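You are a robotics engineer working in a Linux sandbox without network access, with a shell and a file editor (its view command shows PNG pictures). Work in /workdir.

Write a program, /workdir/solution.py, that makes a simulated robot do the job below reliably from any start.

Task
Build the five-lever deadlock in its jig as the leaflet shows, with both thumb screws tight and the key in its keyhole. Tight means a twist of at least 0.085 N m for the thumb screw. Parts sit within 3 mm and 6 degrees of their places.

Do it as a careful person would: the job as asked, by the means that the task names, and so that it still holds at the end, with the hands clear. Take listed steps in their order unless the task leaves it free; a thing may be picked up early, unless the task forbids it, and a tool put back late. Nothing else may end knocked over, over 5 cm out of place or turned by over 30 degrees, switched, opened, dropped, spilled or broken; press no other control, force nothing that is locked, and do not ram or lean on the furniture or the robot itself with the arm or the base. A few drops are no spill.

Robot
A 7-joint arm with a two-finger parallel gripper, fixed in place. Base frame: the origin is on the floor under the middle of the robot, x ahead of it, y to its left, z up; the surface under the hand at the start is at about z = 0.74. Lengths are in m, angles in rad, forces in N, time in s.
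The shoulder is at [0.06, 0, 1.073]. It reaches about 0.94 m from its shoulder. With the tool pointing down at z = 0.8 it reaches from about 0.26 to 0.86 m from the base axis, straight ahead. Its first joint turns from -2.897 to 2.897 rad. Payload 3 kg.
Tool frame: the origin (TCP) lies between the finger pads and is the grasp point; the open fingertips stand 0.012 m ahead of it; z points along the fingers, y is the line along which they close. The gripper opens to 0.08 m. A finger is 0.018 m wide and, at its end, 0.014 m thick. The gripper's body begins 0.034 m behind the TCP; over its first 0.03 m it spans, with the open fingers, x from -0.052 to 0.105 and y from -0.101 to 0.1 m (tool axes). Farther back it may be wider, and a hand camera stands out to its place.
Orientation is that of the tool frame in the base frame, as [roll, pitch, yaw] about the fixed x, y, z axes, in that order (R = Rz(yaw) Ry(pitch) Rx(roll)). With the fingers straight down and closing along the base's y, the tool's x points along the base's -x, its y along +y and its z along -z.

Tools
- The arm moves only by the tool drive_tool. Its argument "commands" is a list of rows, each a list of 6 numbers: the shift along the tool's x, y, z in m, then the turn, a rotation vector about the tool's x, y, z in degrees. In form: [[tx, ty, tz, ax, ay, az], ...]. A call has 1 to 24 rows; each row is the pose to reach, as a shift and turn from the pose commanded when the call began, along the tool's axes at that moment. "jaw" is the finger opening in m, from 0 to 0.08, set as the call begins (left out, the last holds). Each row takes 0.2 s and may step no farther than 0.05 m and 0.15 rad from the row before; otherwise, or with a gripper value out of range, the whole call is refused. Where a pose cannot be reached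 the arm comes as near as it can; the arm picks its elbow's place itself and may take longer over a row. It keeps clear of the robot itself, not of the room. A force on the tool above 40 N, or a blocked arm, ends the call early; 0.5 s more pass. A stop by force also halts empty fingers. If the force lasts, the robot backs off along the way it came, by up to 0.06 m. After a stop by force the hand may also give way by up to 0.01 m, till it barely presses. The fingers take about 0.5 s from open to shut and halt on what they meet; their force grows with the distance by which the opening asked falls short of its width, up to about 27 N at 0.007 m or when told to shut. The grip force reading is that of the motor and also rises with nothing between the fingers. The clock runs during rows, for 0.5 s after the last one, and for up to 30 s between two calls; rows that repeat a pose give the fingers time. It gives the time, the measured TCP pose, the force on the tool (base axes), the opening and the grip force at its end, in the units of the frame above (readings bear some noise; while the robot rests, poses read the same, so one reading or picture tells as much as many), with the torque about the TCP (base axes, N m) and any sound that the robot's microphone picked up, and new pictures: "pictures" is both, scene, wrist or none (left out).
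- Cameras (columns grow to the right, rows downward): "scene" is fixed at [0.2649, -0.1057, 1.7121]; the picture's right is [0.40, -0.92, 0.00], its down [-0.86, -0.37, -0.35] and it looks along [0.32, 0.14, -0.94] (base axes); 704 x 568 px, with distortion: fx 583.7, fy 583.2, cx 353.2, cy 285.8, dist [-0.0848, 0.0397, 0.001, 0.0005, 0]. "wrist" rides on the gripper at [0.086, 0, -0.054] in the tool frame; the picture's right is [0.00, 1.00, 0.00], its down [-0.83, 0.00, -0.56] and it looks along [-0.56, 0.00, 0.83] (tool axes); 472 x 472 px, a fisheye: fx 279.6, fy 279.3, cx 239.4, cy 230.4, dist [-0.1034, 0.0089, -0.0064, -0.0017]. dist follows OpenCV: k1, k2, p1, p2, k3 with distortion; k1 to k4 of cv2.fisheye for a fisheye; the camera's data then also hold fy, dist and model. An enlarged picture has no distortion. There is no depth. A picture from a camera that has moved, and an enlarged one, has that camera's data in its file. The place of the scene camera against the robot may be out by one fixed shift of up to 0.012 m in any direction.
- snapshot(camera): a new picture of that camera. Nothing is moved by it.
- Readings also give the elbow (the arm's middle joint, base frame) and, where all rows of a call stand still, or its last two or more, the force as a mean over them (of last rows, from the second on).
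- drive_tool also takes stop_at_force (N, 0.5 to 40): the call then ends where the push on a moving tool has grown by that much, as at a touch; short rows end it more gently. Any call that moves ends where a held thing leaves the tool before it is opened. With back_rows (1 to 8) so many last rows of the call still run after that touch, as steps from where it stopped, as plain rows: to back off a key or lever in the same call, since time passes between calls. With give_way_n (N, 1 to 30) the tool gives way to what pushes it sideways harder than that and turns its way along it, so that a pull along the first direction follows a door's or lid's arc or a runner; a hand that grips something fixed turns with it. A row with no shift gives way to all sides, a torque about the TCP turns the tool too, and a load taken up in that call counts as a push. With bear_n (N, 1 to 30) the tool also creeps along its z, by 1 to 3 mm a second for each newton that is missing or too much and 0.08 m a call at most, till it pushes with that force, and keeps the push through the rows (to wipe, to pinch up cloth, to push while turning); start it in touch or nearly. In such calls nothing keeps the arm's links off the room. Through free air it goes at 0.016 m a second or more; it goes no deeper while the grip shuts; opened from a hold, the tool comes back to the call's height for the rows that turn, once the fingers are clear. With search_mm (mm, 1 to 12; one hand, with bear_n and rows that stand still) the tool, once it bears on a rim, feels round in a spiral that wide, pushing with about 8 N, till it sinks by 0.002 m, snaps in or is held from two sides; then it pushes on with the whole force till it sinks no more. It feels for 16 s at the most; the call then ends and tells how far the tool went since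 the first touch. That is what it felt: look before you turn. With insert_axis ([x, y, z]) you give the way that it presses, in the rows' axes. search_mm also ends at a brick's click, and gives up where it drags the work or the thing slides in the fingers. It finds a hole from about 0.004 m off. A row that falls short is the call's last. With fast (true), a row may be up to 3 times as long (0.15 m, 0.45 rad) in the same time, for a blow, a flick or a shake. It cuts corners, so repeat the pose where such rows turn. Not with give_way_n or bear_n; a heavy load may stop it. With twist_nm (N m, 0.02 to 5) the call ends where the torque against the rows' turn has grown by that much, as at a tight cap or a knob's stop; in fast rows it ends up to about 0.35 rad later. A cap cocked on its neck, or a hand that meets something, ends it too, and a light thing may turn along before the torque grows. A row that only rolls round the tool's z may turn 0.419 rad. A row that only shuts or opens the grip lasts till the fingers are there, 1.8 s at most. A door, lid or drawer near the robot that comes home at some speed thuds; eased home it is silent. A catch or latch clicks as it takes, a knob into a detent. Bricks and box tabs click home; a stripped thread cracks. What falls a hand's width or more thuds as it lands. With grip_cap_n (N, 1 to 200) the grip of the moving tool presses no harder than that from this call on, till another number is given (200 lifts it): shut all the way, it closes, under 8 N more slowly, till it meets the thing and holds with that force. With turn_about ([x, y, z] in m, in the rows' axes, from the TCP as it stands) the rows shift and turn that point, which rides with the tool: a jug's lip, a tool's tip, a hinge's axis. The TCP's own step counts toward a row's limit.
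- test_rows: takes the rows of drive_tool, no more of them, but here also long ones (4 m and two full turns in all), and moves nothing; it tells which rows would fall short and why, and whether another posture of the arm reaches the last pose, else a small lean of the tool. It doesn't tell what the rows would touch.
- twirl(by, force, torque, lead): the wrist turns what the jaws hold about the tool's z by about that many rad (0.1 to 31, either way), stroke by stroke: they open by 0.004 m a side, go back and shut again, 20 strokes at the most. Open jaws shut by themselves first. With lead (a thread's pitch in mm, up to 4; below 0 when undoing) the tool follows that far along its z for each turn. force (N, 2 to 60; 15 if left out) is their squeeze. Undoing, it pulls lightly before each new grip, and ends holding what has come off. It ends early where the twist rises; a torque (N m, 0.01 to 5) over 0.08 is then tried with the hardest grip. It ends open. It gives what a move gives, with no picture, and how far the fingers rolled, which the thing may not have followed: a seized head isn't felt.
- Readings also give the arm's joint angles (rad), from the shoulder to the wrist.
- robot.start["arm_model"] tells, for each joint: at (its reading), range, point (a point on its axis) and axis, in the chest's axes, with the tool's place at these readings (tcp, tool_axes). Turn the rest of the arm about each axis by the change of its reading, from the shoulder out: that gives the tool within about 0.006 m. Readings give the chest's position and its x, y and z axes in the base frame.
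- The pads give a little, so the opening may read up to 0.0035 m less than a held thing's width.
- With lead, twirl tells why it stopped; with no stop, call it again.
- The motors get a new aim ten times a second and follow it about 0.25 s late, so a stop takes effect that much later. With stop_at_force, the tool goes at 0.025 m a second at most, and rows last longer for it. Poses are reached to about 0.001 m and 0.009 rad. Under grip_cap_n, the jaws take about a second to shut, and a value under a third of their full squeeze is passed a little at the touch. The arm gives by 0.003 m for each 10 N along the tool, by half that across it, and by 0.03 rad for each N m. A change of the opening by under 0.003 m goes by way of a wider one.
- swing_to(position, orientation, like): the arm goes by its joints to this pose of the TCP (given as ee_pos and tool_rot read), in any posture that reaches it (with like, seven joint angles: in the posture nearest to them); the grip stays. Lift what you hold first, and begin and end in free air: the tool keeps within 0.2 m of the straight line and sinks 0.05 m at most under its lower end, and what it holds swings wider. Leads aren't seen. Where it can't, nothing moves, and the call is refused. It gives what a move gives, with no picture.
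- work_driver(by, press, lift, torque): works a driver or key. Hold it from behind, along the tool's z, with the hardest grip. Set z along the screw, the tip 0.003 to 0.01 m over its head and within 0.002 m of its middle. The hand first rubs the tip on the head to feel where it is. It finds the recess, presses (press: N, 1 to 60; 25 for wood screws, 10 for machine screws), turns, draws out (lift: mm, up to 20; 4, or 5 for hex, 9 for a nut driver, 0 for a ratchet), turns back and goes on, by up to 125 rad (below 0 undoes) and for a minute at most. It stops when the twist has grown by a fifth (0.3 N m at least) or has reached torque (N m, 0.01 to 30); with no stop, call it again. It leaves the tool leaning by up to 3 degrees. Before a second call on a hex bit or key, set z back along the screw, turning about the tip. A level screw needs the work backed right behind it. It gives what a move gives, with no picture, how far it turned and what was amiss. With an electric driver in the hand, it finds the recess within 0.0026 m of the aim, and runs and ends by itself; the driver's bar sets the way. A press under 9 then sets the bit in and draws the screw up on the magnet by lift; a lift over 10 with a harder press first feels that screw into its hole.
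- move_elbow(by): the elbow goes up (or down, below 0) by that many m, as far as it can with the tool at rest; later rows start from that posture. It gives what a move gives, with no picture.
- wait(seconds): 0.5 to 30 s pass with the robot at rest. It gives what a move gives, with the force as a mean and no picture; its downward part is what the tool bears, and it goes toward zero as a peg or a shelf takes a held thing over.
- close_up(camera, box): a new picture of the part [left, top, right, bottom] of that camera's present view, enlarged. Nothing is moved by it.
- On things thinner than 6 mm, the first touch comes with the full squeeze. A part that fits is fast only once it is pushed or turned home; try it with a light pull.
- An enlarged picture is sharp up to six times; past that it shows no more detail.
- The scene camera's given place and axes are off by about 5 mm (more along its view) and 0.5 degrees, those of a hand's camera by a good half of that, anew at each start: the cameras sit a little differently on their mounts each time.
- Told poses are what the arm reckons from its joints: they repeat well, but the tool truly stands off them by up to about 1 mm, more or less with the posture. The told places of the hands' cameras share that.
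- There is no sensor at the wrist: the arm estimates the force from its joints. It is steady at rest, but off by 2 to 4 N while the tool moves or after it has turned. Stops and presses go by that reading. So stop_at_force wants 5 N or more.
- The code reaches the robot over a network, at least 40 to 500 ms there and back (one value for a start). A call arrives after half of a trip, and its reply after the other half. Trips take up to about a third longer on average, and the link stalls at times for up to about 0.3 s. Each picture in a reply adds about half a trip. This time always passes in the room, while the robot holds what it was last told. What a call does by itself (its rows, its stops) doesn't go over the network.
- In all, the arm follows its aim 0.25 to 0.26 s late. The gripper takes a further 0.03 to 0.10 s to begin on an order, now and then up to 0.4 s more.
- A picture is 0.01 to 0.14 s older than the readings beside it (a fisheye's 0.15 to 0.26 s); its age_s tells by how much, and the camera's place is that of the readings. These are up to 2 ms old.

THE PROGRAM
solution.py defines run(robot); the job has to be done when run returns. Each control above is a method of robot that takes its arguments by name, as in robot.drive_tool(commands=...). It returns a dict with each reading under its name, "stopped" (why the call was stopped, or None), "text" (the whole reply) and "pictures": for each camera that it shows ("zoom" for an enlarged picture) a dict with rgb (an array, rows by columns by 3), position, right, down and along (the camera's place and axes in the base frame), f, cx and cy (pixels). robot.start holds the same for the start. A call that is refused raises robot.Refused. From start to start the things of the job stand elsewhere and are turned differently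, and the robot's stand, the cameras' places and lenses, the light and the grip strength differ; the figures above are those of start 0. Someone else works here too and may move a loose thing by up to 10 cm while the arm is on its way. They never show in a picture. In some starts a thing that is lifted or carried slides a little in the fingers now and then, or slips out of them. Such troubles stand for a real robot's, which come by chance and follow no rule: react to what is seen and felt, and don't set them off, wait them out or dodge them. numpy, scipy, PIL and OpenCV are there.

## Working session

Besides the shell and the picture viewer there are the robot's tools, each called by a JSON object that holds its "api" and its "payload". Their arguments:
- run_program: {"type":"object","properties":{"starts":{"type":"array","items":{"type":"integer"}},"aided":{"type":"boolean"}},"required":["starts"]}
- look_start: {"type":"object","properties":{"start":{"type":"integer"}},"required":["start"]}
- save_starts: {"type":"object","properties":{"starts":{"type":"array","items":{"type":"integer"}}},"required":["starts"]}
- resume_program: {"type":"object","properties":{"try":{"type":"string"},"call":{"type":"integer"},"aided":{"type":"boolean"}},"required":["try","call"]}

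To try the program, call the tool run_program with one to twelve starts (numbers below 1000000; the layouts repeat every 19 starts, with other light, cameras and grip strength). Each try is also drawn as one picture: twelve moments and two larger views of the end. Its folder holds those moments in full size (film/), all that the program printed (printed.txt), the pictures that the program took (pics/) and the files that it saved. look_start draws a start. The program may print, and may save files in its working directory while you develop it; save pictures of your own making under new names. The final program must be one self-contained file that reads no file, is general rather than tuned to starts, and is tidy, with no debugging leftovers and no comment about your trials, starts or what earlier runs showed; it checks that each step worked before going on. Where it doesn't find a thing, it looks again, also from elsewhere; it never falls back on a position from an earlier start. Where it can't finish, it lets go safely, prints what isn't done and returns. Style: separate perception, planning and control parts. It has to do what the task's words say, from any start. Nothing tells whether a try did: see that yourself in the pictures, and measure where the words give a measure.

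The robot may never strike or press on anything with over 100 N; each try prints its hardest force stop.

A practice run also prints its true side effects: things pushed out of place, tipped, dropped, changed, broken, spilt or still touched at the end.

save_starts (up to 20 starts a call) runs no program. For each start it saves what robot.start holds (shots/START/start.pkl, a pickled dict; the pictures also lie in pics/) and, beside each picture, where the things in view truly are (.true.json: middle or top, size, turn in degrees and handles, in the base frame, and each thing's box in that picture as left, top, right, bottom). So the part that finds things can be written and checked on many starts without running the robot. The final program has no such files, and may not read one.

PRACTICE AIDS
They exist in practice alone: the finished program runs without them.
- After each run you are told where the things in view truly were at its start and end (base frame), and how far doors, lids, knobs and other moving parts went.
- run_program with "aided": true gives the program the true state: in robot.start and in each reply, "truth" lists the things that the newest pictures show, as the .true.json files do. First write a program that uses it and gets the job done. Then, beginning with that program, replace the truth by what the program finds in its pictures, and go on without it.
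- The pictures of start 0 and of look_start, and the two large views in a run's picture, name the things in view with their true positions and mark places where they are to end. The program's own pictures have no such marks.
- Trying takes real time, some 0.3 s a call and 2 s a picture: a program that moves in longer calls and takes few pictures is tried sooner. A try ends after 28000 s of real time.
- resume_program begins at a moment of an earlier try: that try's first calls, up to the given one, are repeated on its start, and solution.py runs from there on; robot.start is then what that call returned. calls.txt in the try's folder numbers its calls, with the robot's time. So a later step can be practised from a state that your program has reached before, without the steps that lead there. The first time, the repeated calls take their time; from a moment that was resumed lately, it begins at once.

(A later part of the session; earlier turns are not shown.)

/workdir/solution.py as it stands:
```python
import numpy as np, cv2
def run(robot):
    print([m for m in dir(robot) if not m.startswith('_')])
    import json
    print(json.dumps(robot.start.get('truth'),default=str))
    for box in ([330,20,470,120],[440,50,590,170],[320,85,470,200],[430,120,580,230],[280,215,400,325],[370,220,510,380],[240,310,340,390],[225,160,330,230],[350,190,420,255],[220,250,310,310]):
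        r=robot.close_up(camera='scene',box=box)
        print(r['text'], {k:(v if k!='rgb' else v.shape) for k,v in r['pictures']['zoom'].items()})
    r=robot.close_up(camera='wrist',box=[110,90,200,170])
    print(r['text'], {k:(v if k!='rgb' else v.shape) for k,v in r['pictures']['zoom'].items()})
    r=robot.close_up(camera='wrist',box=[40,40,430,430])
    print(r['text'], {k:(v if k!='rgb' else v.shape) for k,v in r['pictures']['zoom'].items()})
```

{"api": "run_program", "payload": {"starts": [0], "aided": true}}

```text
start 0: the program ran to its end; ended at 5 s after 12 calls; force stops 0; side effects: none; picture: runs/002_start0/film.png
truly, at the start (base frame, m): lock case middle [0.44, 0.089, 0.753], turned 95.0 degrees; bolt keep middle [0.531, 0.212, 0.758], turned 61.0 degrees; dead bolt middle [0.731, 0.043, 0.749], turned 2.0 degrees; red lever middle [0.626, -0.147, 0.759], turned -89.0 degrees; white lever middle [0.565, -0.063, 0.759], turned -86.0 degrees; blue lever middle [0.69, -0.149, 0.759], turned -90.0 degrees; black lever middle [0.566, -0.149, 0.759], turned -90.0 degrees; green lever middle [0.628, -0.061, 0.759], turned -82.0 degrees; spacer plate middle [0.688, -0.073, 0.759], turned -90.0 degrees; cover plate middle [0.698, 0.257, 0.759], turned -85.0 degrees; lever key middle [0.736, -0.157, 0.784], turned -90.0 degrees; thumb screw middle [0.536, 0.125, 0.75], turned -53.0 degrees; thumb screw middle [0.57, 0.003, 0.761], turned 55.0 degrees; locking bar middle [0.576, 0.443, 0.76], turned -90.0 degrees
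truly, at the end (base frame, m): lock case middle [0.44, 0.089, 0.753], turned 95.0 degrees; bolt keep middle [0.531, 0.212, 0.758], turned 61.0 degrees; dead bolt middle [0.731, 0.043, 0.749], turned 2.0 degrees; red lever middle [0.626, -0.147, 0.759], turned -89.0 degrees; white lever middle [0.565, -0.063, 0.759], turned -86.0 degrees; blue lever middle [0.69, -0.149, 0.759], turned -90.0 degrees; black lever middle [0.566, -0.149, 0.759], turned -90.0 degrees; green lever middle [0.628, -0.061, 0.759], turned -82.0 degrees; spacer plate middle [0.688, -0.073, 0.759], turned -90.0 degrees; cover plate middle [0.698, 0.257, 0.759], turned -85.0 degrees; lever key middle [0.736, -0.157, 0.784], turned -90.0 degrees; thumb screw middle [0.536, 0.125, 0.75], turned -53.0 degrees; thumb screw middle [0.57, 0.003, 0.761], turned 55.0 degrees; locking bar middle [0.576, 0.443, 0.76], turned -90.0 degrees
.6, 'age_s': 0.063, 'rgb': (570, 704, 3)}
5.16 times; it has an f, cx and cy of its own {'position': array([ 0.2649, -0.1057,  1.7121]), 'right': array([ 0.3973, -0.9177,  0.    ]), 'down': array([-0.8611, -0.3728, -0.3457]), 'along': array([ 0.3172,  0.1373, -0.9383]), 'f': 3011.6, 'cx': 420.3, 'cy': 366.6, 'age_s': 0.095, 'rgb': (570, 704, 3)}
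3.53 times; it has an f, cx and cy of its own {'position': array([ 0.2649, -0.1057,  1.7121]), 'right': array([ 0.3973, -0.9177,  0.    ]), 'down': array([-0.8611, -0.3728, -0.3457]), 'along': array([ 0.3172,  0.1373, -0.9383]), 'f': 2061.7, 'cx': 43.3, 'cy': 234.3, 'age_s': 0.06, 'rgb': (570, 704, 3)}
7.00 times; it has an f, cx and cy of its own {'position': array([ 0.2649, -0.1057,  1.7121]), 'right': array([ 0.3973, -0.9177,  0.    ]), 'down': array([-0.8611, -0.3728, -0.3457]), 'along': array([ 0.3172,  0.1373, -0.9383]), 'f': 4083.5, 'cx': 796.4, 'cy': -166.9, 'age_s': 0.091, 'rgb': (570, 704, 3)}
6.63 times; it has an f, cx and cy of its own {'position': array([ 0.2649, -0.1057,  1.7121]), 'right': array([ 0.3973, -0.9177,  0.    ]), 'down': array([-0.8611, -0.3728, -0.3457]), 'along': array([ 0.3172,  0.1373, -0.9383]), 'f': 3872.8, 'cx': 858.1, 'cy': 891.7, 'age_s': 0.067, 'rgb': (570, 704, 3)}
8.71 times; it has an f, cx and cy of its own {'position': array([ 0.2649, -0.1057,  1.7121]), 'right': array([ 0.3973, -0.9177,  0.    ]), 'down': array([-0.8611, -0.3728, -0.3457]), 'along': array([ 0.3172,  0.1373, -0.9383]), 'f': 5081.3, 'cx': 74.1, 'cy': 837.8, 'age_s': 0.098, 'rgb': (570, 704, 3)}
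7.76 times; it has an f, cx and cy of its own {'position': array([ 0.2649, -0.1057,  1.7121]), 'right': array([ 0.3973, -0.9177,  0.    ]), 'down': array([-0.8611, -0.3728, -0.3457]), 'along': array([ 0.3172,  0.1373, -0.9383]), 'f': 4530.9, 'cx': 1039.3, 'cy': 330.1, 'age_s': 0.074, 'rgb': (570, 704, 3)}
3.75 times; it has an f, cx and cy of its own {'position': array([0.3495, 0.2129, 1.1408]), 'right': array([2.3e-03, 1.0e+00, 8.0e-04]), 'down': array([ 0.8272, -0.0023,  0.562 ]), 'along': array([ 5.620e-01, -6.000e-04, -8.272e-01]), 'f': 1048.1, 'cx': 623.8, 'cy': 691.2, 'age_s': 0.222, 'rgb': (472, 472, 3)}
0.39 times; it has an f, cx and cy of its own {'position': array([0.3495, 0.2129, 1.1408]), 'right': array([2.3e-03, 1.0e+00, 8.0e-04]), 'down': array([ 0.8272, -0.0023,  0.562 ]), 'along': array([ 5.620e-01, -6.000e-04, -8.272e-01]), 'f': 110.0, 'cx': 235.8, 'cy': 235.8, 'age_s': 0.221, 'rgb': (472, 472, 3)}
```

```bash
cd /workdir && ls -R runs; head -c 1500 runs/002_start0/printed.txt; cat runs/002_start0/calls.txt; cat > mont.py <<'EOF'
import sys,cv2,numpy as np
def mont(out,files,cols=3,size=None,labels=True):
    ims=[]
    for f in files:
        im=cv2.imread(f) if isinstance(f,str) else f.copy()
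        if size: im=cv2.resize(im,(size,int(size*im.shape[0]/im.shape[1])),interpolation=cv2.INTER_AREA if size<im.shape[1] else cv2.INTER_CUBIC)
        if isinstance(f,str) and labels: cv2.putText(im,f.split('/')[-1][:-4],(3,12),0,0.4,(0,255,255),1)
        ims.append(im)
    h=max(i.shape[0] for i in ims); w=max(i.shape[1] for i in ims)
    ims=[cv2.copyMakeBorder(i,0,h-i.shape[0],0,w-i.shape[1],0) for i in ims]
    while len(ims)%cols: ims.append(ims[0]*0)
    cv2.imwrite(out,np.vstack([np.hstack(ims[i:i+cols]) for i in range(0,len(ims),cols)]))
if __name__=='__main__':
    mont(sys.argv[1],sys.argv[4:],int(sys.argv[2]),int(sys.argv[3]) or None)
EOF
python3 mont.py pics/a.png 2 0 runs/002_start0/pics/00[1-4]*.png;python3 mont.py pics/b.png 3 0 runs/002_start0/pics/00[5-9]*.png runs/002_start0/pics/010*.png
```

```text
runs:
002_start0

runs/002_start0:
calls.txt
film
film.png
pics
printed.txt
solution.py

runs/002_start0/film:
00_0s.png
01_0s.png
02_0s.png
03_0s.png
04_0s.png
05_0s.png
06_5s.png
07_5s.png
08_5s.png
09_5s.png
10_5s.png
11_5s.png

runs/002_start0/pics:
000_scene.json
000_scene.png
000_wrist.json
000_wrist.png
001_zoom.json
001_zoom.png
002_zoom.json
002_zoom.png
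003_zoom.json
003_zoom.png
004_zoom.json
004_zoom.png
005_zoom.json
005_zoom.png
006_zoom.json
006_zoom.png
007_zoom.json
007_zoom.png
008_zoom.json
008_zoom.png
009_zoom.json
009_zoom.png
010_zoom.json
010_zoom.png
011_zoom.json
011_zoom.png
012_zoom.json
012_zoom.png
['Refused', 'start']
[{"name": "lock case", "centre": [0.44, 0.089, 0.753], "size": [0.1, 0.06, 0.026], "yaw": 95.0, "tilt": 0, "foot_top_z": [0.74, 0.766]}, {"name": "bolt keep", "centre": [0.531, 0.212, 0.758], "size": [0.022, 0.06, 0.021], "yaw": 61.0, "tilt": 0, "foot_top_z": [0.748, 0.769]}, {"name": "dead bolt", "centre": [0.731, 0.043, 0.749], "size": [0.1, 0.02, 0.018], "yaw": 2.0, "tilt": 0, "foot_top_z": [0.74, 0.758]}, {"name": "red lever", "centre": [0.626, -0.147, 0.759], "size": [0.058, 0.028, 0.002], "yaw": -89.0, "tilt": 0, "foot_top_z": [0.758, 0.76]}, {"name": "white lever", "centre": [0.565, -0.063, 0.759], "size": [0.058, 0.028, 0.002], "yaw": -86.0, "tilt": 0, "foot_top_z": [0.758, 0.76]}, {"name": "blue lever", "centre": [0.69, -0.149, 0.759], "size": [0.058, 0.028, 0.002], "yaw": -90.0, "tilt": 0, "foot_top_z": [0.758, 0.76]}, {"name": "black lever", "centre": [0.566, -0.149, 0.759], "size": [0.058, 0.028, 0.002], "yaw": -90.0, "tilt": 0, "foot_top_z": [0.758, 0.76]}, {"name": "green lever", "centre": [0.628, -0.061, 0.759], "size": [0.058, 0.028, 0.002], "yaw": -82.0, "tilt": 0, "foot_top_z": [0.758, 0.76]}, {"name": "spacer plate", "centre": [0.688, -0.073, 0.759], "size": [0.058, 0.024, 0.002], "yaw": -90.0, "tilt": 0, "foot_top_z": [0.758, 0.76]}, {"name": "cover plate", "centre": [0.698, 0.257, 0.759], "size": [0.1, 0.06, 0.002], "yaw": -85.0, "tilt": 0, "foot_top_z": [0.758, 0.76]}, {"name": "lever key", "centre": [0.736, -0.157, 0.784], "size": [1 0.2 s close_up
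2 0.6 s close_up
3 1.0 s close_up
4 1.5 s close_up
5 1.9 s close_up
6 2.3 s close_up
7 2.8 s close_up
8 3.2 s close_up
9 3.6 s close_up
10 4.1 s close_up
11 4.5 s close_up
12 4.9 s close_up
```

View /workdir/pics/a.png

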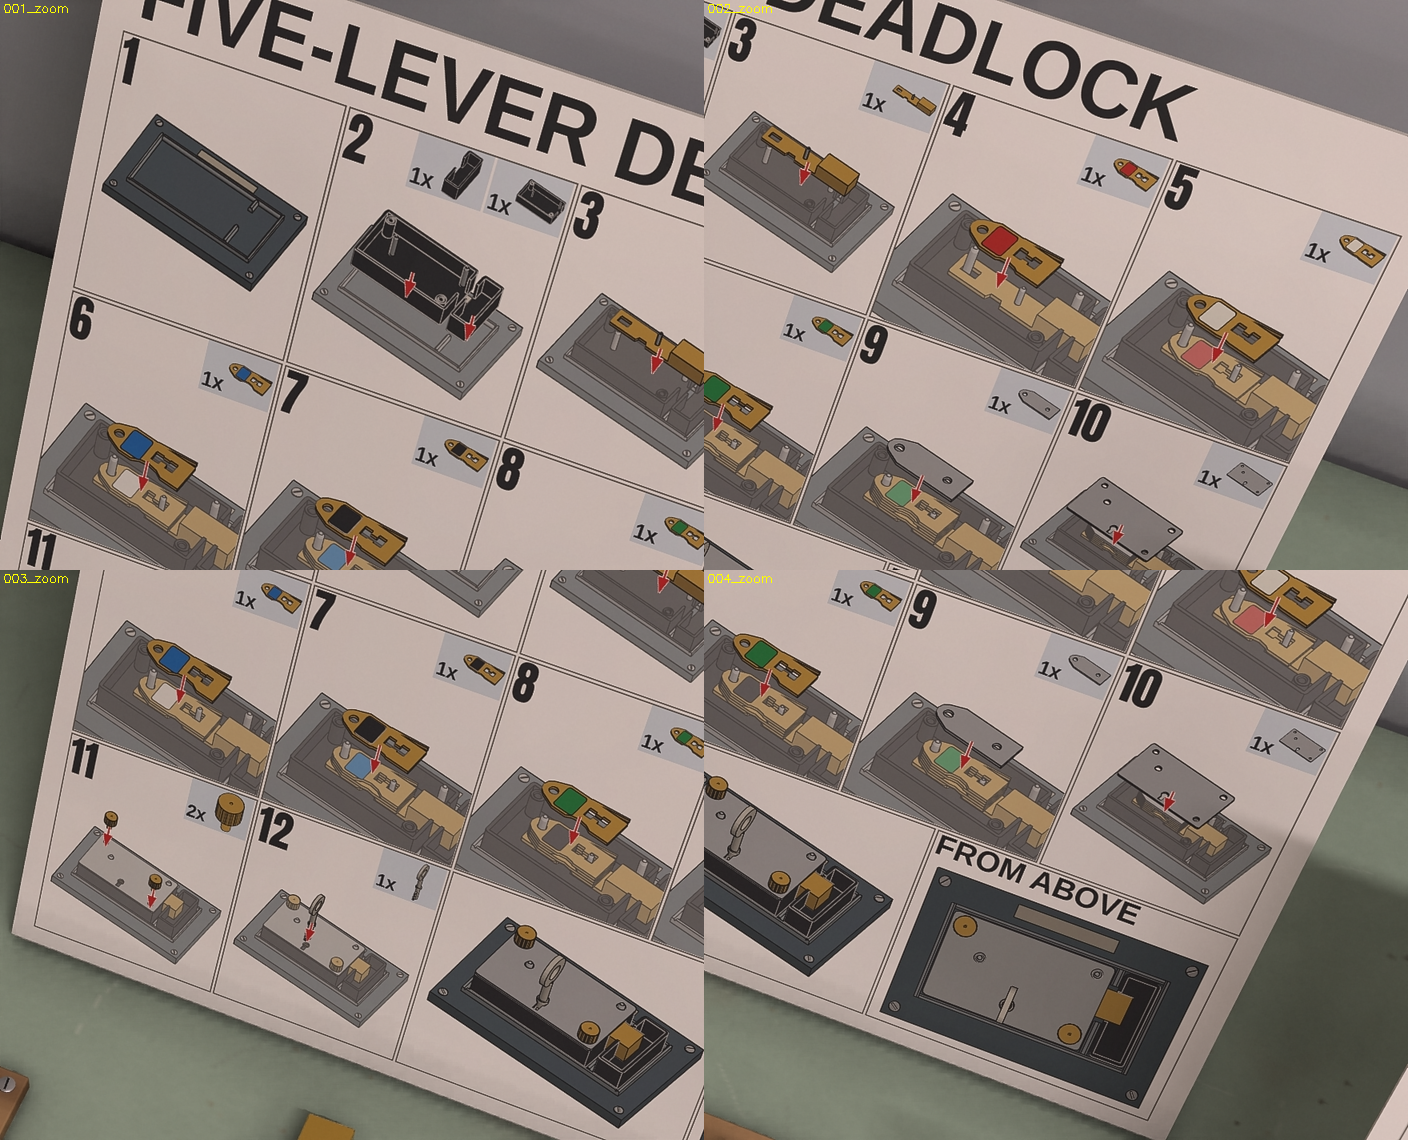

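View /workdir/pics/b.png

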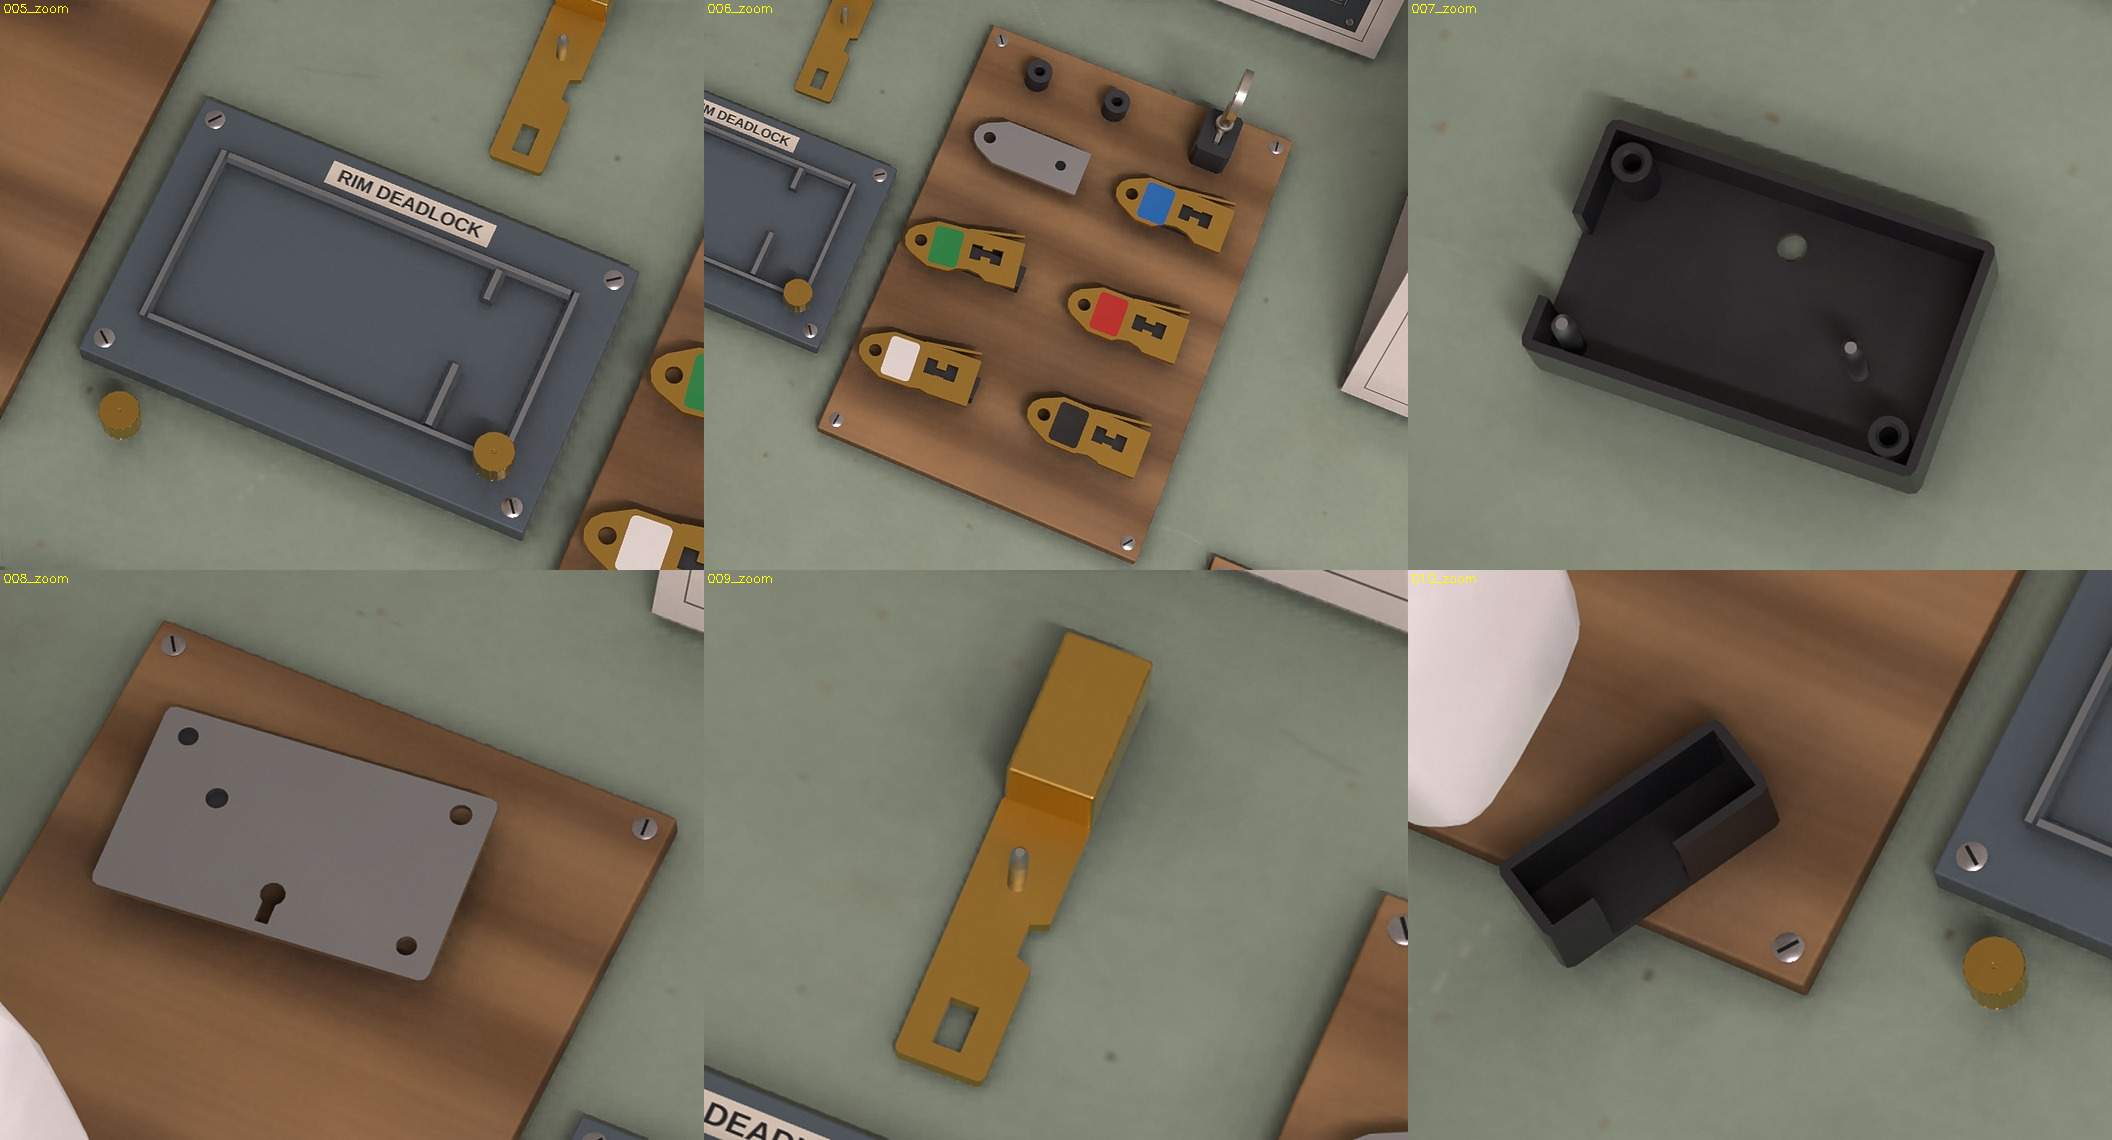

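```bash
cd /workdir && mkdir -p dev && cat > dev/base0.py <<'EOF'
import numpy as np, cv2, pickle, time
from scipy.spatial.transform import Rotation as Rot
DOWN=np.diag([-1.,1,-1])
def pose(R,p):
    T=np.eye(4);T[:3,:3]=R;T[:3,3]=p;return T
def rz(a): return Rot.from_euler('z',a).as_matrix()
def ry(a): return Rot.from_euler('y',a).as_matrix()
def rx(a): return Rot.from_euler('x',a).as_matrix()
def tool_of(r): return pose(Rot.from_euler('xyz',r['tool_rot']).as_matrix(),r['ee_pos'])
def cam_of(p): return pose(np.column_stack([p['right'],p['down'],p['along']]),p['position'])
class Arm:
    def __init__(s,robot):
        s.r=robot; s.last=robot.start; s.T=tool_of(s.last); s.cmd=s.T.copy(); s.log=[]
        p=robot.start['pictures'] if 'wrist' in robot.start.get('pictures',{}) and 'scene' in robot.start['pictures'] else robot.drive_tool(commands=[[0]*6],pictures='both')['pictures']
        s.w=p['wrist']; s.sc=p['scene']
        s.X=np.linalg.inv(s.T)@cam_of(s.w)
    def upd(s,r):
        s.last=r; s.T=tool_of(r); return r
    def go(s,T,step=0.045,ang=0.14,hold=1,verbose=True,**kw):
        D=np.linalg.inv(s.cmd)@T
        rv=Rot.from_matrix(D[:3,:3]).as_rotvec(); t=D[:3,3]
        n=int(max(1,np.ceil(np.linalg.norm(t)/step),np.ceil(np.linalg.norm(rv)/ang)))
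        if n+hold>24:
            s.go(s.cmd@pose(Rot.from_rotvec(rv/2).as_matrix(),t/2),step,ang,0,False); return s.go(T,step,ang,hold,verbose,**kw)
        rows=[[*(t*i/n),*np.degrees(rv*i/n)] for i in list(range(1,n+1))+[n]*hold]
        r=s.upd(s.r.drive_tool(commands=[[float(v) for v in x] for x in rows],**kw))
        s.cmd=T.copy() if not r['stopped'] else s.T.copy()
        if verbose: print('go t=%.1f'%r['time'],'p',r['ee_pos'],'err mm',np.round((s.T[:3,3]-T[:3,3])*1e3,2),'mrad',np.round(Rot.from_matrix(s.T[:3,:3]@T[:3,:3].T).as_rotvec()*1e3,1),'F',r['contact_force'],'gap',r['finger_gap'],r['grip_force'],'q',r['joint angles'],r['stopped'])
        return r
    def proj(s,P,cam='wrist'):
        C=s.T@s.X if cam=='wrist' else cam_of(s.sc); p=s.w if cam=='wrist' else s.sc
        Q=(np.atleast_2d(P)-C[:3,3])@C[:3,:3]
        K=np.array([[p['f'],0,p['cx']],[0,p['fy'],p['cy']],[0,0,1]])
        if cam=='wrist': return cv2.fisheye.projectPoints(Q[None],np.zeros(3),np.zeros(3),K,np.array(p['dist']))[0].reshape(-1,2)
        return cv2.projectPoints(Q,np.zeros(3),np.zeros(3),K,np.array(p['dist']))[0].reshape(-1,2)
    def zoom(s,P,rad,name,cam='wrist'):
        C=s.T@s.X if cam=='wrist' else cam_of(s.sc)
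        P=np.array(P,float)
        uv=s.proj(np.array([P+a*rad*C[:3,k] for k in (0,1) for a in (-1,1)]),cam)
        return s.box([*uv.min(0),*uv.max(0)],name,cam)
    def box(s,b,name,cam='wrist'):
        b=[int(round(float(np.clip(v,0,471 if cam=='wrist' else (703,567)[i%2])))) for i,v in enumerate(b)]
        try: r=s.r.close_up(camera=cam,box=b)
        except s.r.Refused as e:
            print('refused',name,b,e); return
        s.log.append(dict(name=name,cam=cam,box=b,pic=r['pictures']['zoom'],T=s.T.copy(),gap=s.last['finger_gap'],truth=r.get('truth'),q=s.last['joint angles']))
    def look(s,P,psi,dist,rad,name,pitch=0,off=34):
        R=rz(np.radians(psi))@DOWN@ry(np.radians(pitch))
        d=R@np.array([-np.sin(np.radians(off)),0,np.cos(np.radians(off))])
        s.go(pose(R,np.array(P)-d*dist-R@s.X[:3,3]))
        s.zoom(P,rad,name)
    def save(s,f='log.pkl'):
        pickle.dump(dict(log=s.log,X=s.X,w=s.w,sc=s.sc),open(f,'wb'))
EOF
cat dev/base0.py > solution.py; cat >> solution.py <<'EOF'
def run(robot):
    t0=time.time()
    a=Arm(robot)
    J=[0.603,0.058,0.748]
    a.box([20,290,130,400],'fingerL');a.box([350,290,460,400],'fingerR')
    for g in (0.04,0.014,0.0):
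        a.go(a.cmd,jaw=g,hold=4); a.zoom((a.T@[0,0,0,1])[:3],0.025+g/2,'fingers%d'%(g*1000))
    a.go(a.cmd,jaw=0.08,hold=4)
    for psi,dist,pitch,off in ((0,0.25,0,5),(0,0.25,0,34),(-45,0.22,0,20),(-90,0.25,0,30),(-90,0.2,0,5),(0,0.3,20,20),(45,0.22,0,20),(90,0.25,0,30),(135,0.22,0,15),(180,0.22,0,15),(90,0.2,0,5)):
        a.look(J,psi,dist,0.1,'jig',pitch,off)
    for name,P,rad in (('case',[0.44,0.089,0.753],0.062),('keep',[0.531,0.212,0.758],0.04),('cover',[0.698,0.257,0.759],0.062),('bolt',[0.731,0.043,0.749],0.058)):
        for psi,dist,pitch,off in ((90,0.2,0,38),(0,0.17,0,0),(0,0.2,-8,38),(-90,0.2,0,38)):
            if name=='case' and psi==0 and off==38: pitch=0;off=25
            a.look(P,psi,dist,rad,name,pitch,off)
        a.go(pose(DOWN,a.cmd[:3,3]))
    items=[('red',[0.626,-0.147,0.759],0.034),('white',[0.565,-0.063,0.759],0.034),('blue',[0.69,-0.149,0.759],0.034),('black',[0.566,-0.149,0.759],0.034),('green',[0.628,-0.061,0.759],0.034),('spacer',[0.688,-0.073,0.759],0.034)]
    for n,P,rad in items: a.look(P,0,0.17,rad,n,0,5)
    for psi,pitch in ((0,-10),(-90,-10),(0,15),(90,0)):
        a.look([0.66,-0.11,0.759],psi,0.25,0.12,'tray',pitch,34)
        for n,P,rad in items+[('key',[0.736,-0.157,0.784],0.042),('holders',[0.73,-0.08,0.755],0.035)]: a.zoom(P,rad,n)
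    a.go(pose(DOWN,[0.5,0,1.0]))
    a.save(); print('real',time.time()-t0)
EOF
```

```text
(no output)
```

{"api": "run_program", "payload": {"starts": [0], "aided": true}}

```text
start 0: the program ran to its end; ended at 152 s after 120 calls; force stops 0; side effects: none; picture: runs/003_start0/film.png
truly, at the start (base frame, m): lock case middle [0.44, 0.089, 0.753], turned 95.0 degrees; bolt keep middle [0.531, 0.212, 0.758], turned 61.0 degrees; dead bolt middle [0.731, 0.043, 0.749], turned 2.0 degrees; red lever middle [0.626, -0.147, 0.759], turned -89.0 degrees; white lever middle [0.565, -0.063, 0.759], turned -86.0 degrees; blue lever middle [0.69, -0.149, 0.759], turned -90.0 degrees; black lever middle [0.566, -0.149, 0.759], turned -90.0 degrees; green lever middle [0.628, -0.061, 0.759], turned -82.0 degrees; spacer plate middle [0.688, -0.073, 0.759], turned -90.0 degrees; cover plate middle [0.698, 0.257, 0.759], turned -85.0 degrees; lever key middle [0.736, -0.157, 0.784], turned -90.0 degrees; thumb screw middle [0.536, 0.125, 0.75], turned -53.0 degrees; thumb screw middle [0.57, 0.003, 0.761], turned 55.0 degrees; locking bar middle [0.576, 0.443, 0.76], turned -90.0 degrees
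truly, at the end (base frame, m): lock case middle [0.44, 0.089, 0.753], turned 95.0 degrees; bolt keep middle [0.531, 0.212, 0.758], turned 61.0 degrees; dead bolt middle [0.731, 0.043, 0.749], turned 2.0 degrees; red lever middle [0.626, -0.147, 0.759], turned -89.0 degrees; white lever middle [0.565, -0.063, 0.759], turned -86.0 degrees; blue lever middle [0.69, -0.149, 0.759], turned -90.0 degrees; black lever middle [0.566, -0.149, 0.759], turned -90.0 degrees; green lever middle [0.628, -0.061, 0.759], turned -82.0 degrees; spacer plate middle [0.688, -0.073, 0.759], turned -90.0 degrees; cover plate middle [0.698, 0.257, 0.759], turned -85.0 degrees; lever key middle [0.736, -0.157, 0.784], turned -90.0 degrees; thumb screw middle [0.536, 0.125, 0.75], turned -53.0 degrees; thumb screw middle [0.57, 0.003, 0.761], turned 55.0 degrees; face cap middle [0.496, -0.264, 0.753], turned -90.0 degrees; detent ring middle [0.426, -0.252, 0.752], turned -90.0 degrees; contact rotor middle [0.426, -0.308, 0.757], turned -90.0 degrees
 None
go t=100.1 p [0.681, 0.0421, 0.8464] err mm [0.24 0.23 0.25] mrad [-1.6 -3.4 -1.8] F [-2.0, -1.1, -2.2] gap 0.08 0.0 q [0.166, 0.499, -0.094, 2.053, 0.07, 0.452, 0.026] None
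go t=103.9 p [0.73, 0.0793, 0.8528] err mm [0.13 0.07 0.6 ] mrad [2.  1.6 0.2] F [-0.7, 0.9, -4.9] gap 0.08 0.1 q [0.447, 0.695, -0.377, 1.695, 0.332, 0.815, 1.491] None
go t=107.8 p [0.7296, 0.0791, 0.8531] err mm [-0.27 -0.13  0.9 ] mrad [ 3.6 -3.  -0.4] F [-0.6, 0.2, -0.7] gap 0.08 0.0 q [0.188, 0.651, -0.08, 1.71, 0.072, 0.778, 0.073] None
go t=110.0 p [0.698, -0.1491, 0.8742] err mm [-0.08 -0.97  0.25] mrad [ 3.6 -3.  -1.6] F [-1.0, 0.1, 0.3] gap 0.08 0.1 q [-0.087, 0.569, -0.157, 1.799, 0.126, 0.78, -0.309] None
go t=112.0 p [0.6367, -0.0639, 0.8746] err mm [-0.38  0.23  0.65] mrad [ 1.6 -5.  -0.4] F [0.0, 1.4, -0.8] gap 0.08 0.0 q [0.033, 0.38, -0.145, 2.112, 0.093, 0.649, -0.175] None
go t=114.2 p [0.762, -0.1508, 0.8746] err mm [-0.08 -0.67  0.65] mrad [ 3.6 -2.  -1.6] F [-0.7, 0.4, -0.6] gap 0.08 0.1 q [-0.103, 0.75, -0.14, 1.478, 0.124, 0.92, -0.278] None
go t=116.2 p [0.6375, -0.1498, 0.8742] err mm [-0.58  0.33  0.25] mrad [-0.6 -4.   0.4] F [-0.1, -0.5, -1.8] gap 0.08 0.1 q [-0.096, 0.422, -0.161, 2.046, 0.106, 0.677, -0.325] None
go t=118.3 p [0.7004, -0.0614, 0.8744] err mm [0.32 0.73 0.45] mrad [-1.6 -0.   0.4] F [-0.5, -2.7, -0.4] gap 0.08 0.0 q [0.017, 0.536, -0.122, 1.85, 0.089, 0.761, -0.15] None
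go t=120.1 p [0.7601, -0.0739, 0.8738] err mm [ 0.02  0.23 -0.15] mrad [0.4 2.  0.4] F [-1.1, -0.3, -2.0] gap 0.08 0.0 q [-0.01, 0.705, -0.115, 1.557, 0.096, 0.887, -0.159] None
go t=122.5 p [0.5815, -0.111, 0.9011] err mm [0.14 0.13 0.75] mrad [-1.6  1.5  1.3] F [-2.6, 0.4, -0.2] gap 0.08 0.2 q [-0.08, 0.176, -0.124, 2.4, 0.141, 0.401, -0.328] None
go t=129.8 p [0.6588, -0.0315, 0.9003] err mm [-0.07 -0.14 -0.05] mrad [1.5 0.6 0.1] F [0.8, 0.9, -6.4] gap 0.08 0.0 q [0.424, 0.417, -0.459, 2.035, 0.012, 0.728, 1.56] None
go t=137.1 p [0.6485, -0.1114, 0.9201] err mm [ 0.03 -0.27 -0.24] mrad [-0.6 -1.8  1.7] F [-2.3, 1.4, -1.2] gap 0.08 0.0 q [-0.019, 0.469, -0.175, 1.784, 0.033, 1.15, -0.204] None
go t=144.4 p [0.6615, -0.1635, 0.9125] err mm [ 0.37 -0.6   0.64] mrad [-0.   3.6  3.8] F [-0.6, -1.7, 2.2] gap 0.08 0.0 q [-0.328, 0.417, 0.068, 1.925, -0.038, 0.803, -1.813] None
go t=151.7 p [0.5001, 0.0003, 1.0003] err mm [0.1 0.3 0.3] mrad [ 1.6 -0.  -5.6] F [1.1, -0.9, -2.1] gap 0.08 0.1 q [-0.115, -0.229, 0.115, 2.52, 0.037, 0.848, -0.023] None
real 81.11863398551941
```

```bash
cd /workdir; ls . runs/*; cut -c1-210 runs/003*/printed.txt | head -32
```

```text
.:
dev
mont.py
pics
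runs
shots
solution.py
start0

runs/002_start0:
calls.txt
film
film.png
pics
printed.txt
solution.py

runs/003_start0:
calls.txt
film
film.png
log.pkl
pics
printed.txt
solution.py
go t=2.8 p [0.4365, 0.2118, 1.0864] err mm [0.1 0.  0. ] mrad [0. 0. 0.] F [-0.9, -0.4, -0.7] gap 0.04 0.1 q [0.494, -0.361, 0.017, 2.412, 0.007, 1.091, 0.508] None
go t=5.2 p [0.4365, 0.2118, 1.0864] err mm [0.1 0.  0. ] mrad [0. 0. 0.] F [-1.1, -0.4, -0.4] gap 0.0139 0.1 q [0.494, -0.361, 0.017, 2.412, 0.007, 1.091, 0.508] None
go t=7.6 p [0.4365, 0.2118, 1.0864] err mm [0.1 0.  0. ] mrad [0. 0. 0.] F [-1.5, -0.1, -0.5] gap 0.0 21.4 q [0.494, -0.361, 0.017, 2.412, 0.007, 1.091, 0.508] None
go t=10.2 p [0.4365, 0.2118, 1.0864] err mm [0.1 0.  0. ] mrad [0. 0. 0.] F [-1.6, 0.0, -0.1] gap 0.08 0.1 q [0.494, -0.361, 0.017, 2.412, 0.007, 1.091, 0.508] None
go t=12.6 p [0.6676, 0.0562, 0.9423] err mm [-0.51 -0.67 -0.35] mrad [-0.4  1.   0.6] F [-2.1, -1.3, -1.2] gap 0.08 0.1 q [0.26, 0.34, -0.178, 1.967, 0.079, 0.843, 0.04] None
go t=14.8 p [0.5499, 0.057, 0.9006] err mm [-0.2   0.13 -0.26] mrad [-0.4 -2.   0.6] F [-0.3, -1.8, 0.5] gap 0.08 0.0 q [0.291, 0.12, -0.173, 2.419, 0.037, 0.602, 0.089] None
go t=17.4 p [0.6105, 0.0488, 0.9005] err mm [ 0.06 -0.16  0.17] mrad [ 2.5 -2.5 -5.2] F [-0.5, 0.8, -2.3] gap 0.08 0.2 q [0.333, 0.269, -0.244, 2.211, 0.108, 0.67, 0.803] None
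go t=20.1 p [0.6019, 0.0959, 0.9098] err mm [ 0.03 -0.2  -0.31] mrad [-1.  -5.6  2.2] F [-1.8, -0.8, -6.0] gap 0.08 0.1 q [0.494, 0.248, -0.319, 2.217, 0.117, 0.688, 1.663] None
go t=22.1 p [0.6012, -0.012, 0.8932] err mm [-0.67 -0.53  0.36] mrad [-0.  -3.6 -1.8] F [0.4, 2.5, -5.0] gap 0.08 0.0 q [0.351, 0.267, -0.368, 2.253, 0.161, 0.642, 1.438] None
go t=25.9 p [0.6656, 0.0568, 0.967] err mm [-0.45 -0.07 -0.16] mrad [-3.4  1.9  1.8] F [-1.5, -2.4, 0.0] gap 0.08 0.2 q [0.199, 0.497, -0.138, 1.599, 0.086, 1.4, 0.037] None
go t=28.8 p [0.6116, 0.0655, 0.8999] err mm [-0.44  0.06 -0.43] mrad [ 1.  -1.8  2.2] F [0.3, -2.4, 1.2] gap 0.08 0.0 q [0.145, 0.269, -0.026, 2.199, 0.014, 0.674, -0.679] None
go t=31.4 p [0.6034, 0.0199, 0.91] err mm [-0.73  0.   -0.11] mrad [-0.  -1.6 -1.2] F [-1.5, -2.3, 1.7] gap 0.08 0.0 q [-0.012, 0.222, 0.047, 2.239, -0.016, 0.681, -1.522] None
go t=34.0 p [0.5821, 0.0801, 0.9059] err mm [-0.51  0.12 -0.2 ] mrad [ 5.4  0.3 -1.6] F [-0.8, -3.1, 2.3] gap 0.08 0.2 q [-0.031, 0.194, 0.182, 2.297, -0.051, 0.654, -2.169] None
go t=36.7 p [0.5727, 0.059, 0.9064] err mm [-0.34 -0.13  0.3 ] mrad [ 3.6 -0.  -3. ] F [-1.8, -2.4, 2.3] gap 0.08 0.1 q [-0.141, 0.166, 0.253, 2.339, -0.063, 0.644, -2.979] None
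go t=40.5 p [0.6044, 0.1276, 0.8927] err mm [ 0.27  0.13 -0.14] mrad [-2.  -1.6 -3.2] F [-2.6, -3.3, 0.8] gap 0.08 0.1 q [0.127, 0.293, 0.103, 2.189, -0.051, 0.661, -1.3] None
go t=42.9 p [0.4412, 0.053, 0.8561] err mm [ 0.07  0.23 -0.1 ] mrad [-0.  -3.6 -1.2] F [-0.9, -2.0, 1.1] gap 0.08 0.1 q [0.056, -0.012, 0.084, 2.779, 0.0, 0.374, -1.429] None
go t=46.7 p [0.5269, 0.0883, 0.8686] err mm [0.   0.43 0.  ] mrad [ 0.6 -6.  -1.6] F [-1.2, -0.8, -0.9] gap 0.08 0.1 q [0.162, 0.154, 0.024, 2.489, -0.009, 0.496, 0.195] None
go t=48.6 p [0.4418, 0.0884, 0.8795] err mm [-0.58  0.53 -0.36] mrad [ 0.6 -4.  -1.6] F [-1.9, 1.1, -1.5] gap 0.08 0.0 q [0.182, -0.072, 0.047, 2.756, 0.007, 0.454, 0.223] None
go t=52.4 p [0.4386, 0.1255, 0.8559] err mm [-0.27  0.27 -0.3 ] mrad [ 2.   5.6 -4.8] F [-0.4, 1.0, -4.7] gap 0.08 0.0 q [0.183, 0.023, 0.136, 2.73, 0.002, 0.394, 1.894] None
go t=56.2 p [0.4391, 0.1251, 0.856] err mm [ 0.23 -0.13 -0.2 ] mrad [-0.4 -2.  -1.6] F [-1.3, -0.6, -1.1] gap 0.08 0.2 q [0.152, 0.023, 0.166, 2.731, -0.01, 0.386, 0.328] None
go t=59.6 p [0.5325, 0.1758, 0.8616] err mm [0.37 0.03 0.4 ] mrad [ 0.   0.6 -3.2] F [-2.0, -2.0, 0.7] gap 0.08 0.1 q [0.094, 0.244, 0.25, 2.386, -0.12, 0.524, -1.126] None
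go t=63.5 p [0.6185, 0.2109, 0.8738] err mm [0.6  0.03 0.2 ] mrad [-0.6 -4.  -1.6] F [-1.9, -0.9, -1.1] gap 0.08 0.1 q [0.361, 0.417, 0.0, 2.047, -0.002, 0.674, 0.365] None
go t=65.7 p [0.4805, 0.2109, 0.8549] err mm [-0.26  0.03 -0.25] mrad [ 1.6 -5.4 -1.4] F [-1.9, 0.2, -0.2] gap 0.08 0.1 q [0.511, 0.164, -0.054, 2.58, -0.199, 0.274, 0.648] None
go t=69.5 p [0.5304, 0.2482, 0.8615] err mm [ 0.53 -0.03  0.3 ] mrad [ 2.  -3.6 -1.8] F [-0.4, 1.6, -5.6] gap 0.08 0.0 q [0.688, 0.302, -0.195, 2.292, 0.108, 0.553, 1.983] None
go t=73.3 p [0.5305, 0.2479, 0.8617] err mm [ 0.63 -0.33  0.5 ] mrad [ 3.6 -2.   0.6] F [-0.7, -2.0, -1.7] gap 0.08 0.0 q [0.428, 0.295, 0.054, 2.292, -0.026, 0.553, 0.503] None
go t=76.7 p [0.6992, 0.2205, 0.8624] err mm [ 0.07 -0.27  0.2 ] mrad [-2.   1.6 -5.2] F [-1.0, -1.6, 2.0] gap 0.08 0.1 q [0.115, 0.658, 0.25, 1.693, -0.211, 0.819, -1.107] None
go t=80.6 p [0.7852, 0.2559, 0.8744] err mm [ 0.3   0.03 -0.2 ] mrad [-5.6  2.  -3.6] F [-1.8, -1.2, -2.3] gap 0.08 0.0 q [0.361, 0.944, -0.035, 1.121, 0.026, 1.08, 0.332] None
go t=82.8 p [0.6477, 0.2558, 0.8566] err mm [-0.06 -0.07  0.45] mrad [ 1.6 -0.4  3.8] F [1.2, 0.1, -2.3] gap 0.08 0.0 q [0.483, 0.522, -0.068, 1.969, -0.042, 0.524, 0.459] None
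go t=86.6 p [0.6974, 0.2933, 0.8629] err mm [0.53 0.07 0.7 ] mrad [-2.   1.6  0.2] F [0.2, 1.6, -3.4] gap 0.08 0.1 q [0.688, 0.742, -0.312, 1.564, 0.271, 0.881, 1.85] None
go t=90.5 p [0.6972, 0.2936, 0.8629] err mm [0.33 0.37 0.7 ] mrad [-3.6  2.  -0.6] F [-0.6, -1.5, -0.9] gap 0.08 0.1 q [0.449, 0.714, -0.021, 1.569, 0.016, 0.862, 0.424] None
go t=93.9 p [0.7323, 0.0066, 0.8528] err mm [ 0.17 -0.17  0.6 ] mrad [-2.   1.6  1.8] F [-2.7, -1.8, 1.2] gap 0.08 0.0 q [-0.157, 0.656, 0.19, 1.714, -0.166, 0.789, -1.461] None
go t=97.9 p [0.8185, 0.0413, 0.8644] err mm [ 0.6  -0.57 -0.2 ] mrad [ 3.6  3.  -1.6] F [-1.6, 0.2, -1.9] gap 0.08 0.2 q [0.11, 0.918, -0.084, 1.199, 0.082, 1.03, 0.019] None
```

```bash
cd /workdir && cat > dev/show.py <<'EOF'
import sys,pickle,cv2,numpy as np
sys.path.insert(0,'/workdir')
from mont import mont
L=pickle.load(open(sys.argv[1],'rb'))['log']
names=sys.argv[5:]
ims=[]
for i,e in enumerate(L):
    if any(e['name'].startswith(n) or n==str(i) for n in names):
        im=e['pic']['rgb'][...,::-1].copy(); cv2.putText(im,f"{i} {e['name']}",(3,14),0,0.5,(0,255,255),1); ims.append(im)
mont(sys.argv[2],ims,int(sys.argv[3]),int(sys.argv[4]) or None)
EOF
python3 dev/show.py runs/003_start0/log.pkl pics/a.png 4 0 finger jig; python3 dev/show.py runs/003_start0/log.pkl pics/b.png 4 0 case keep cover bolt
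```

```text
(no output)
```

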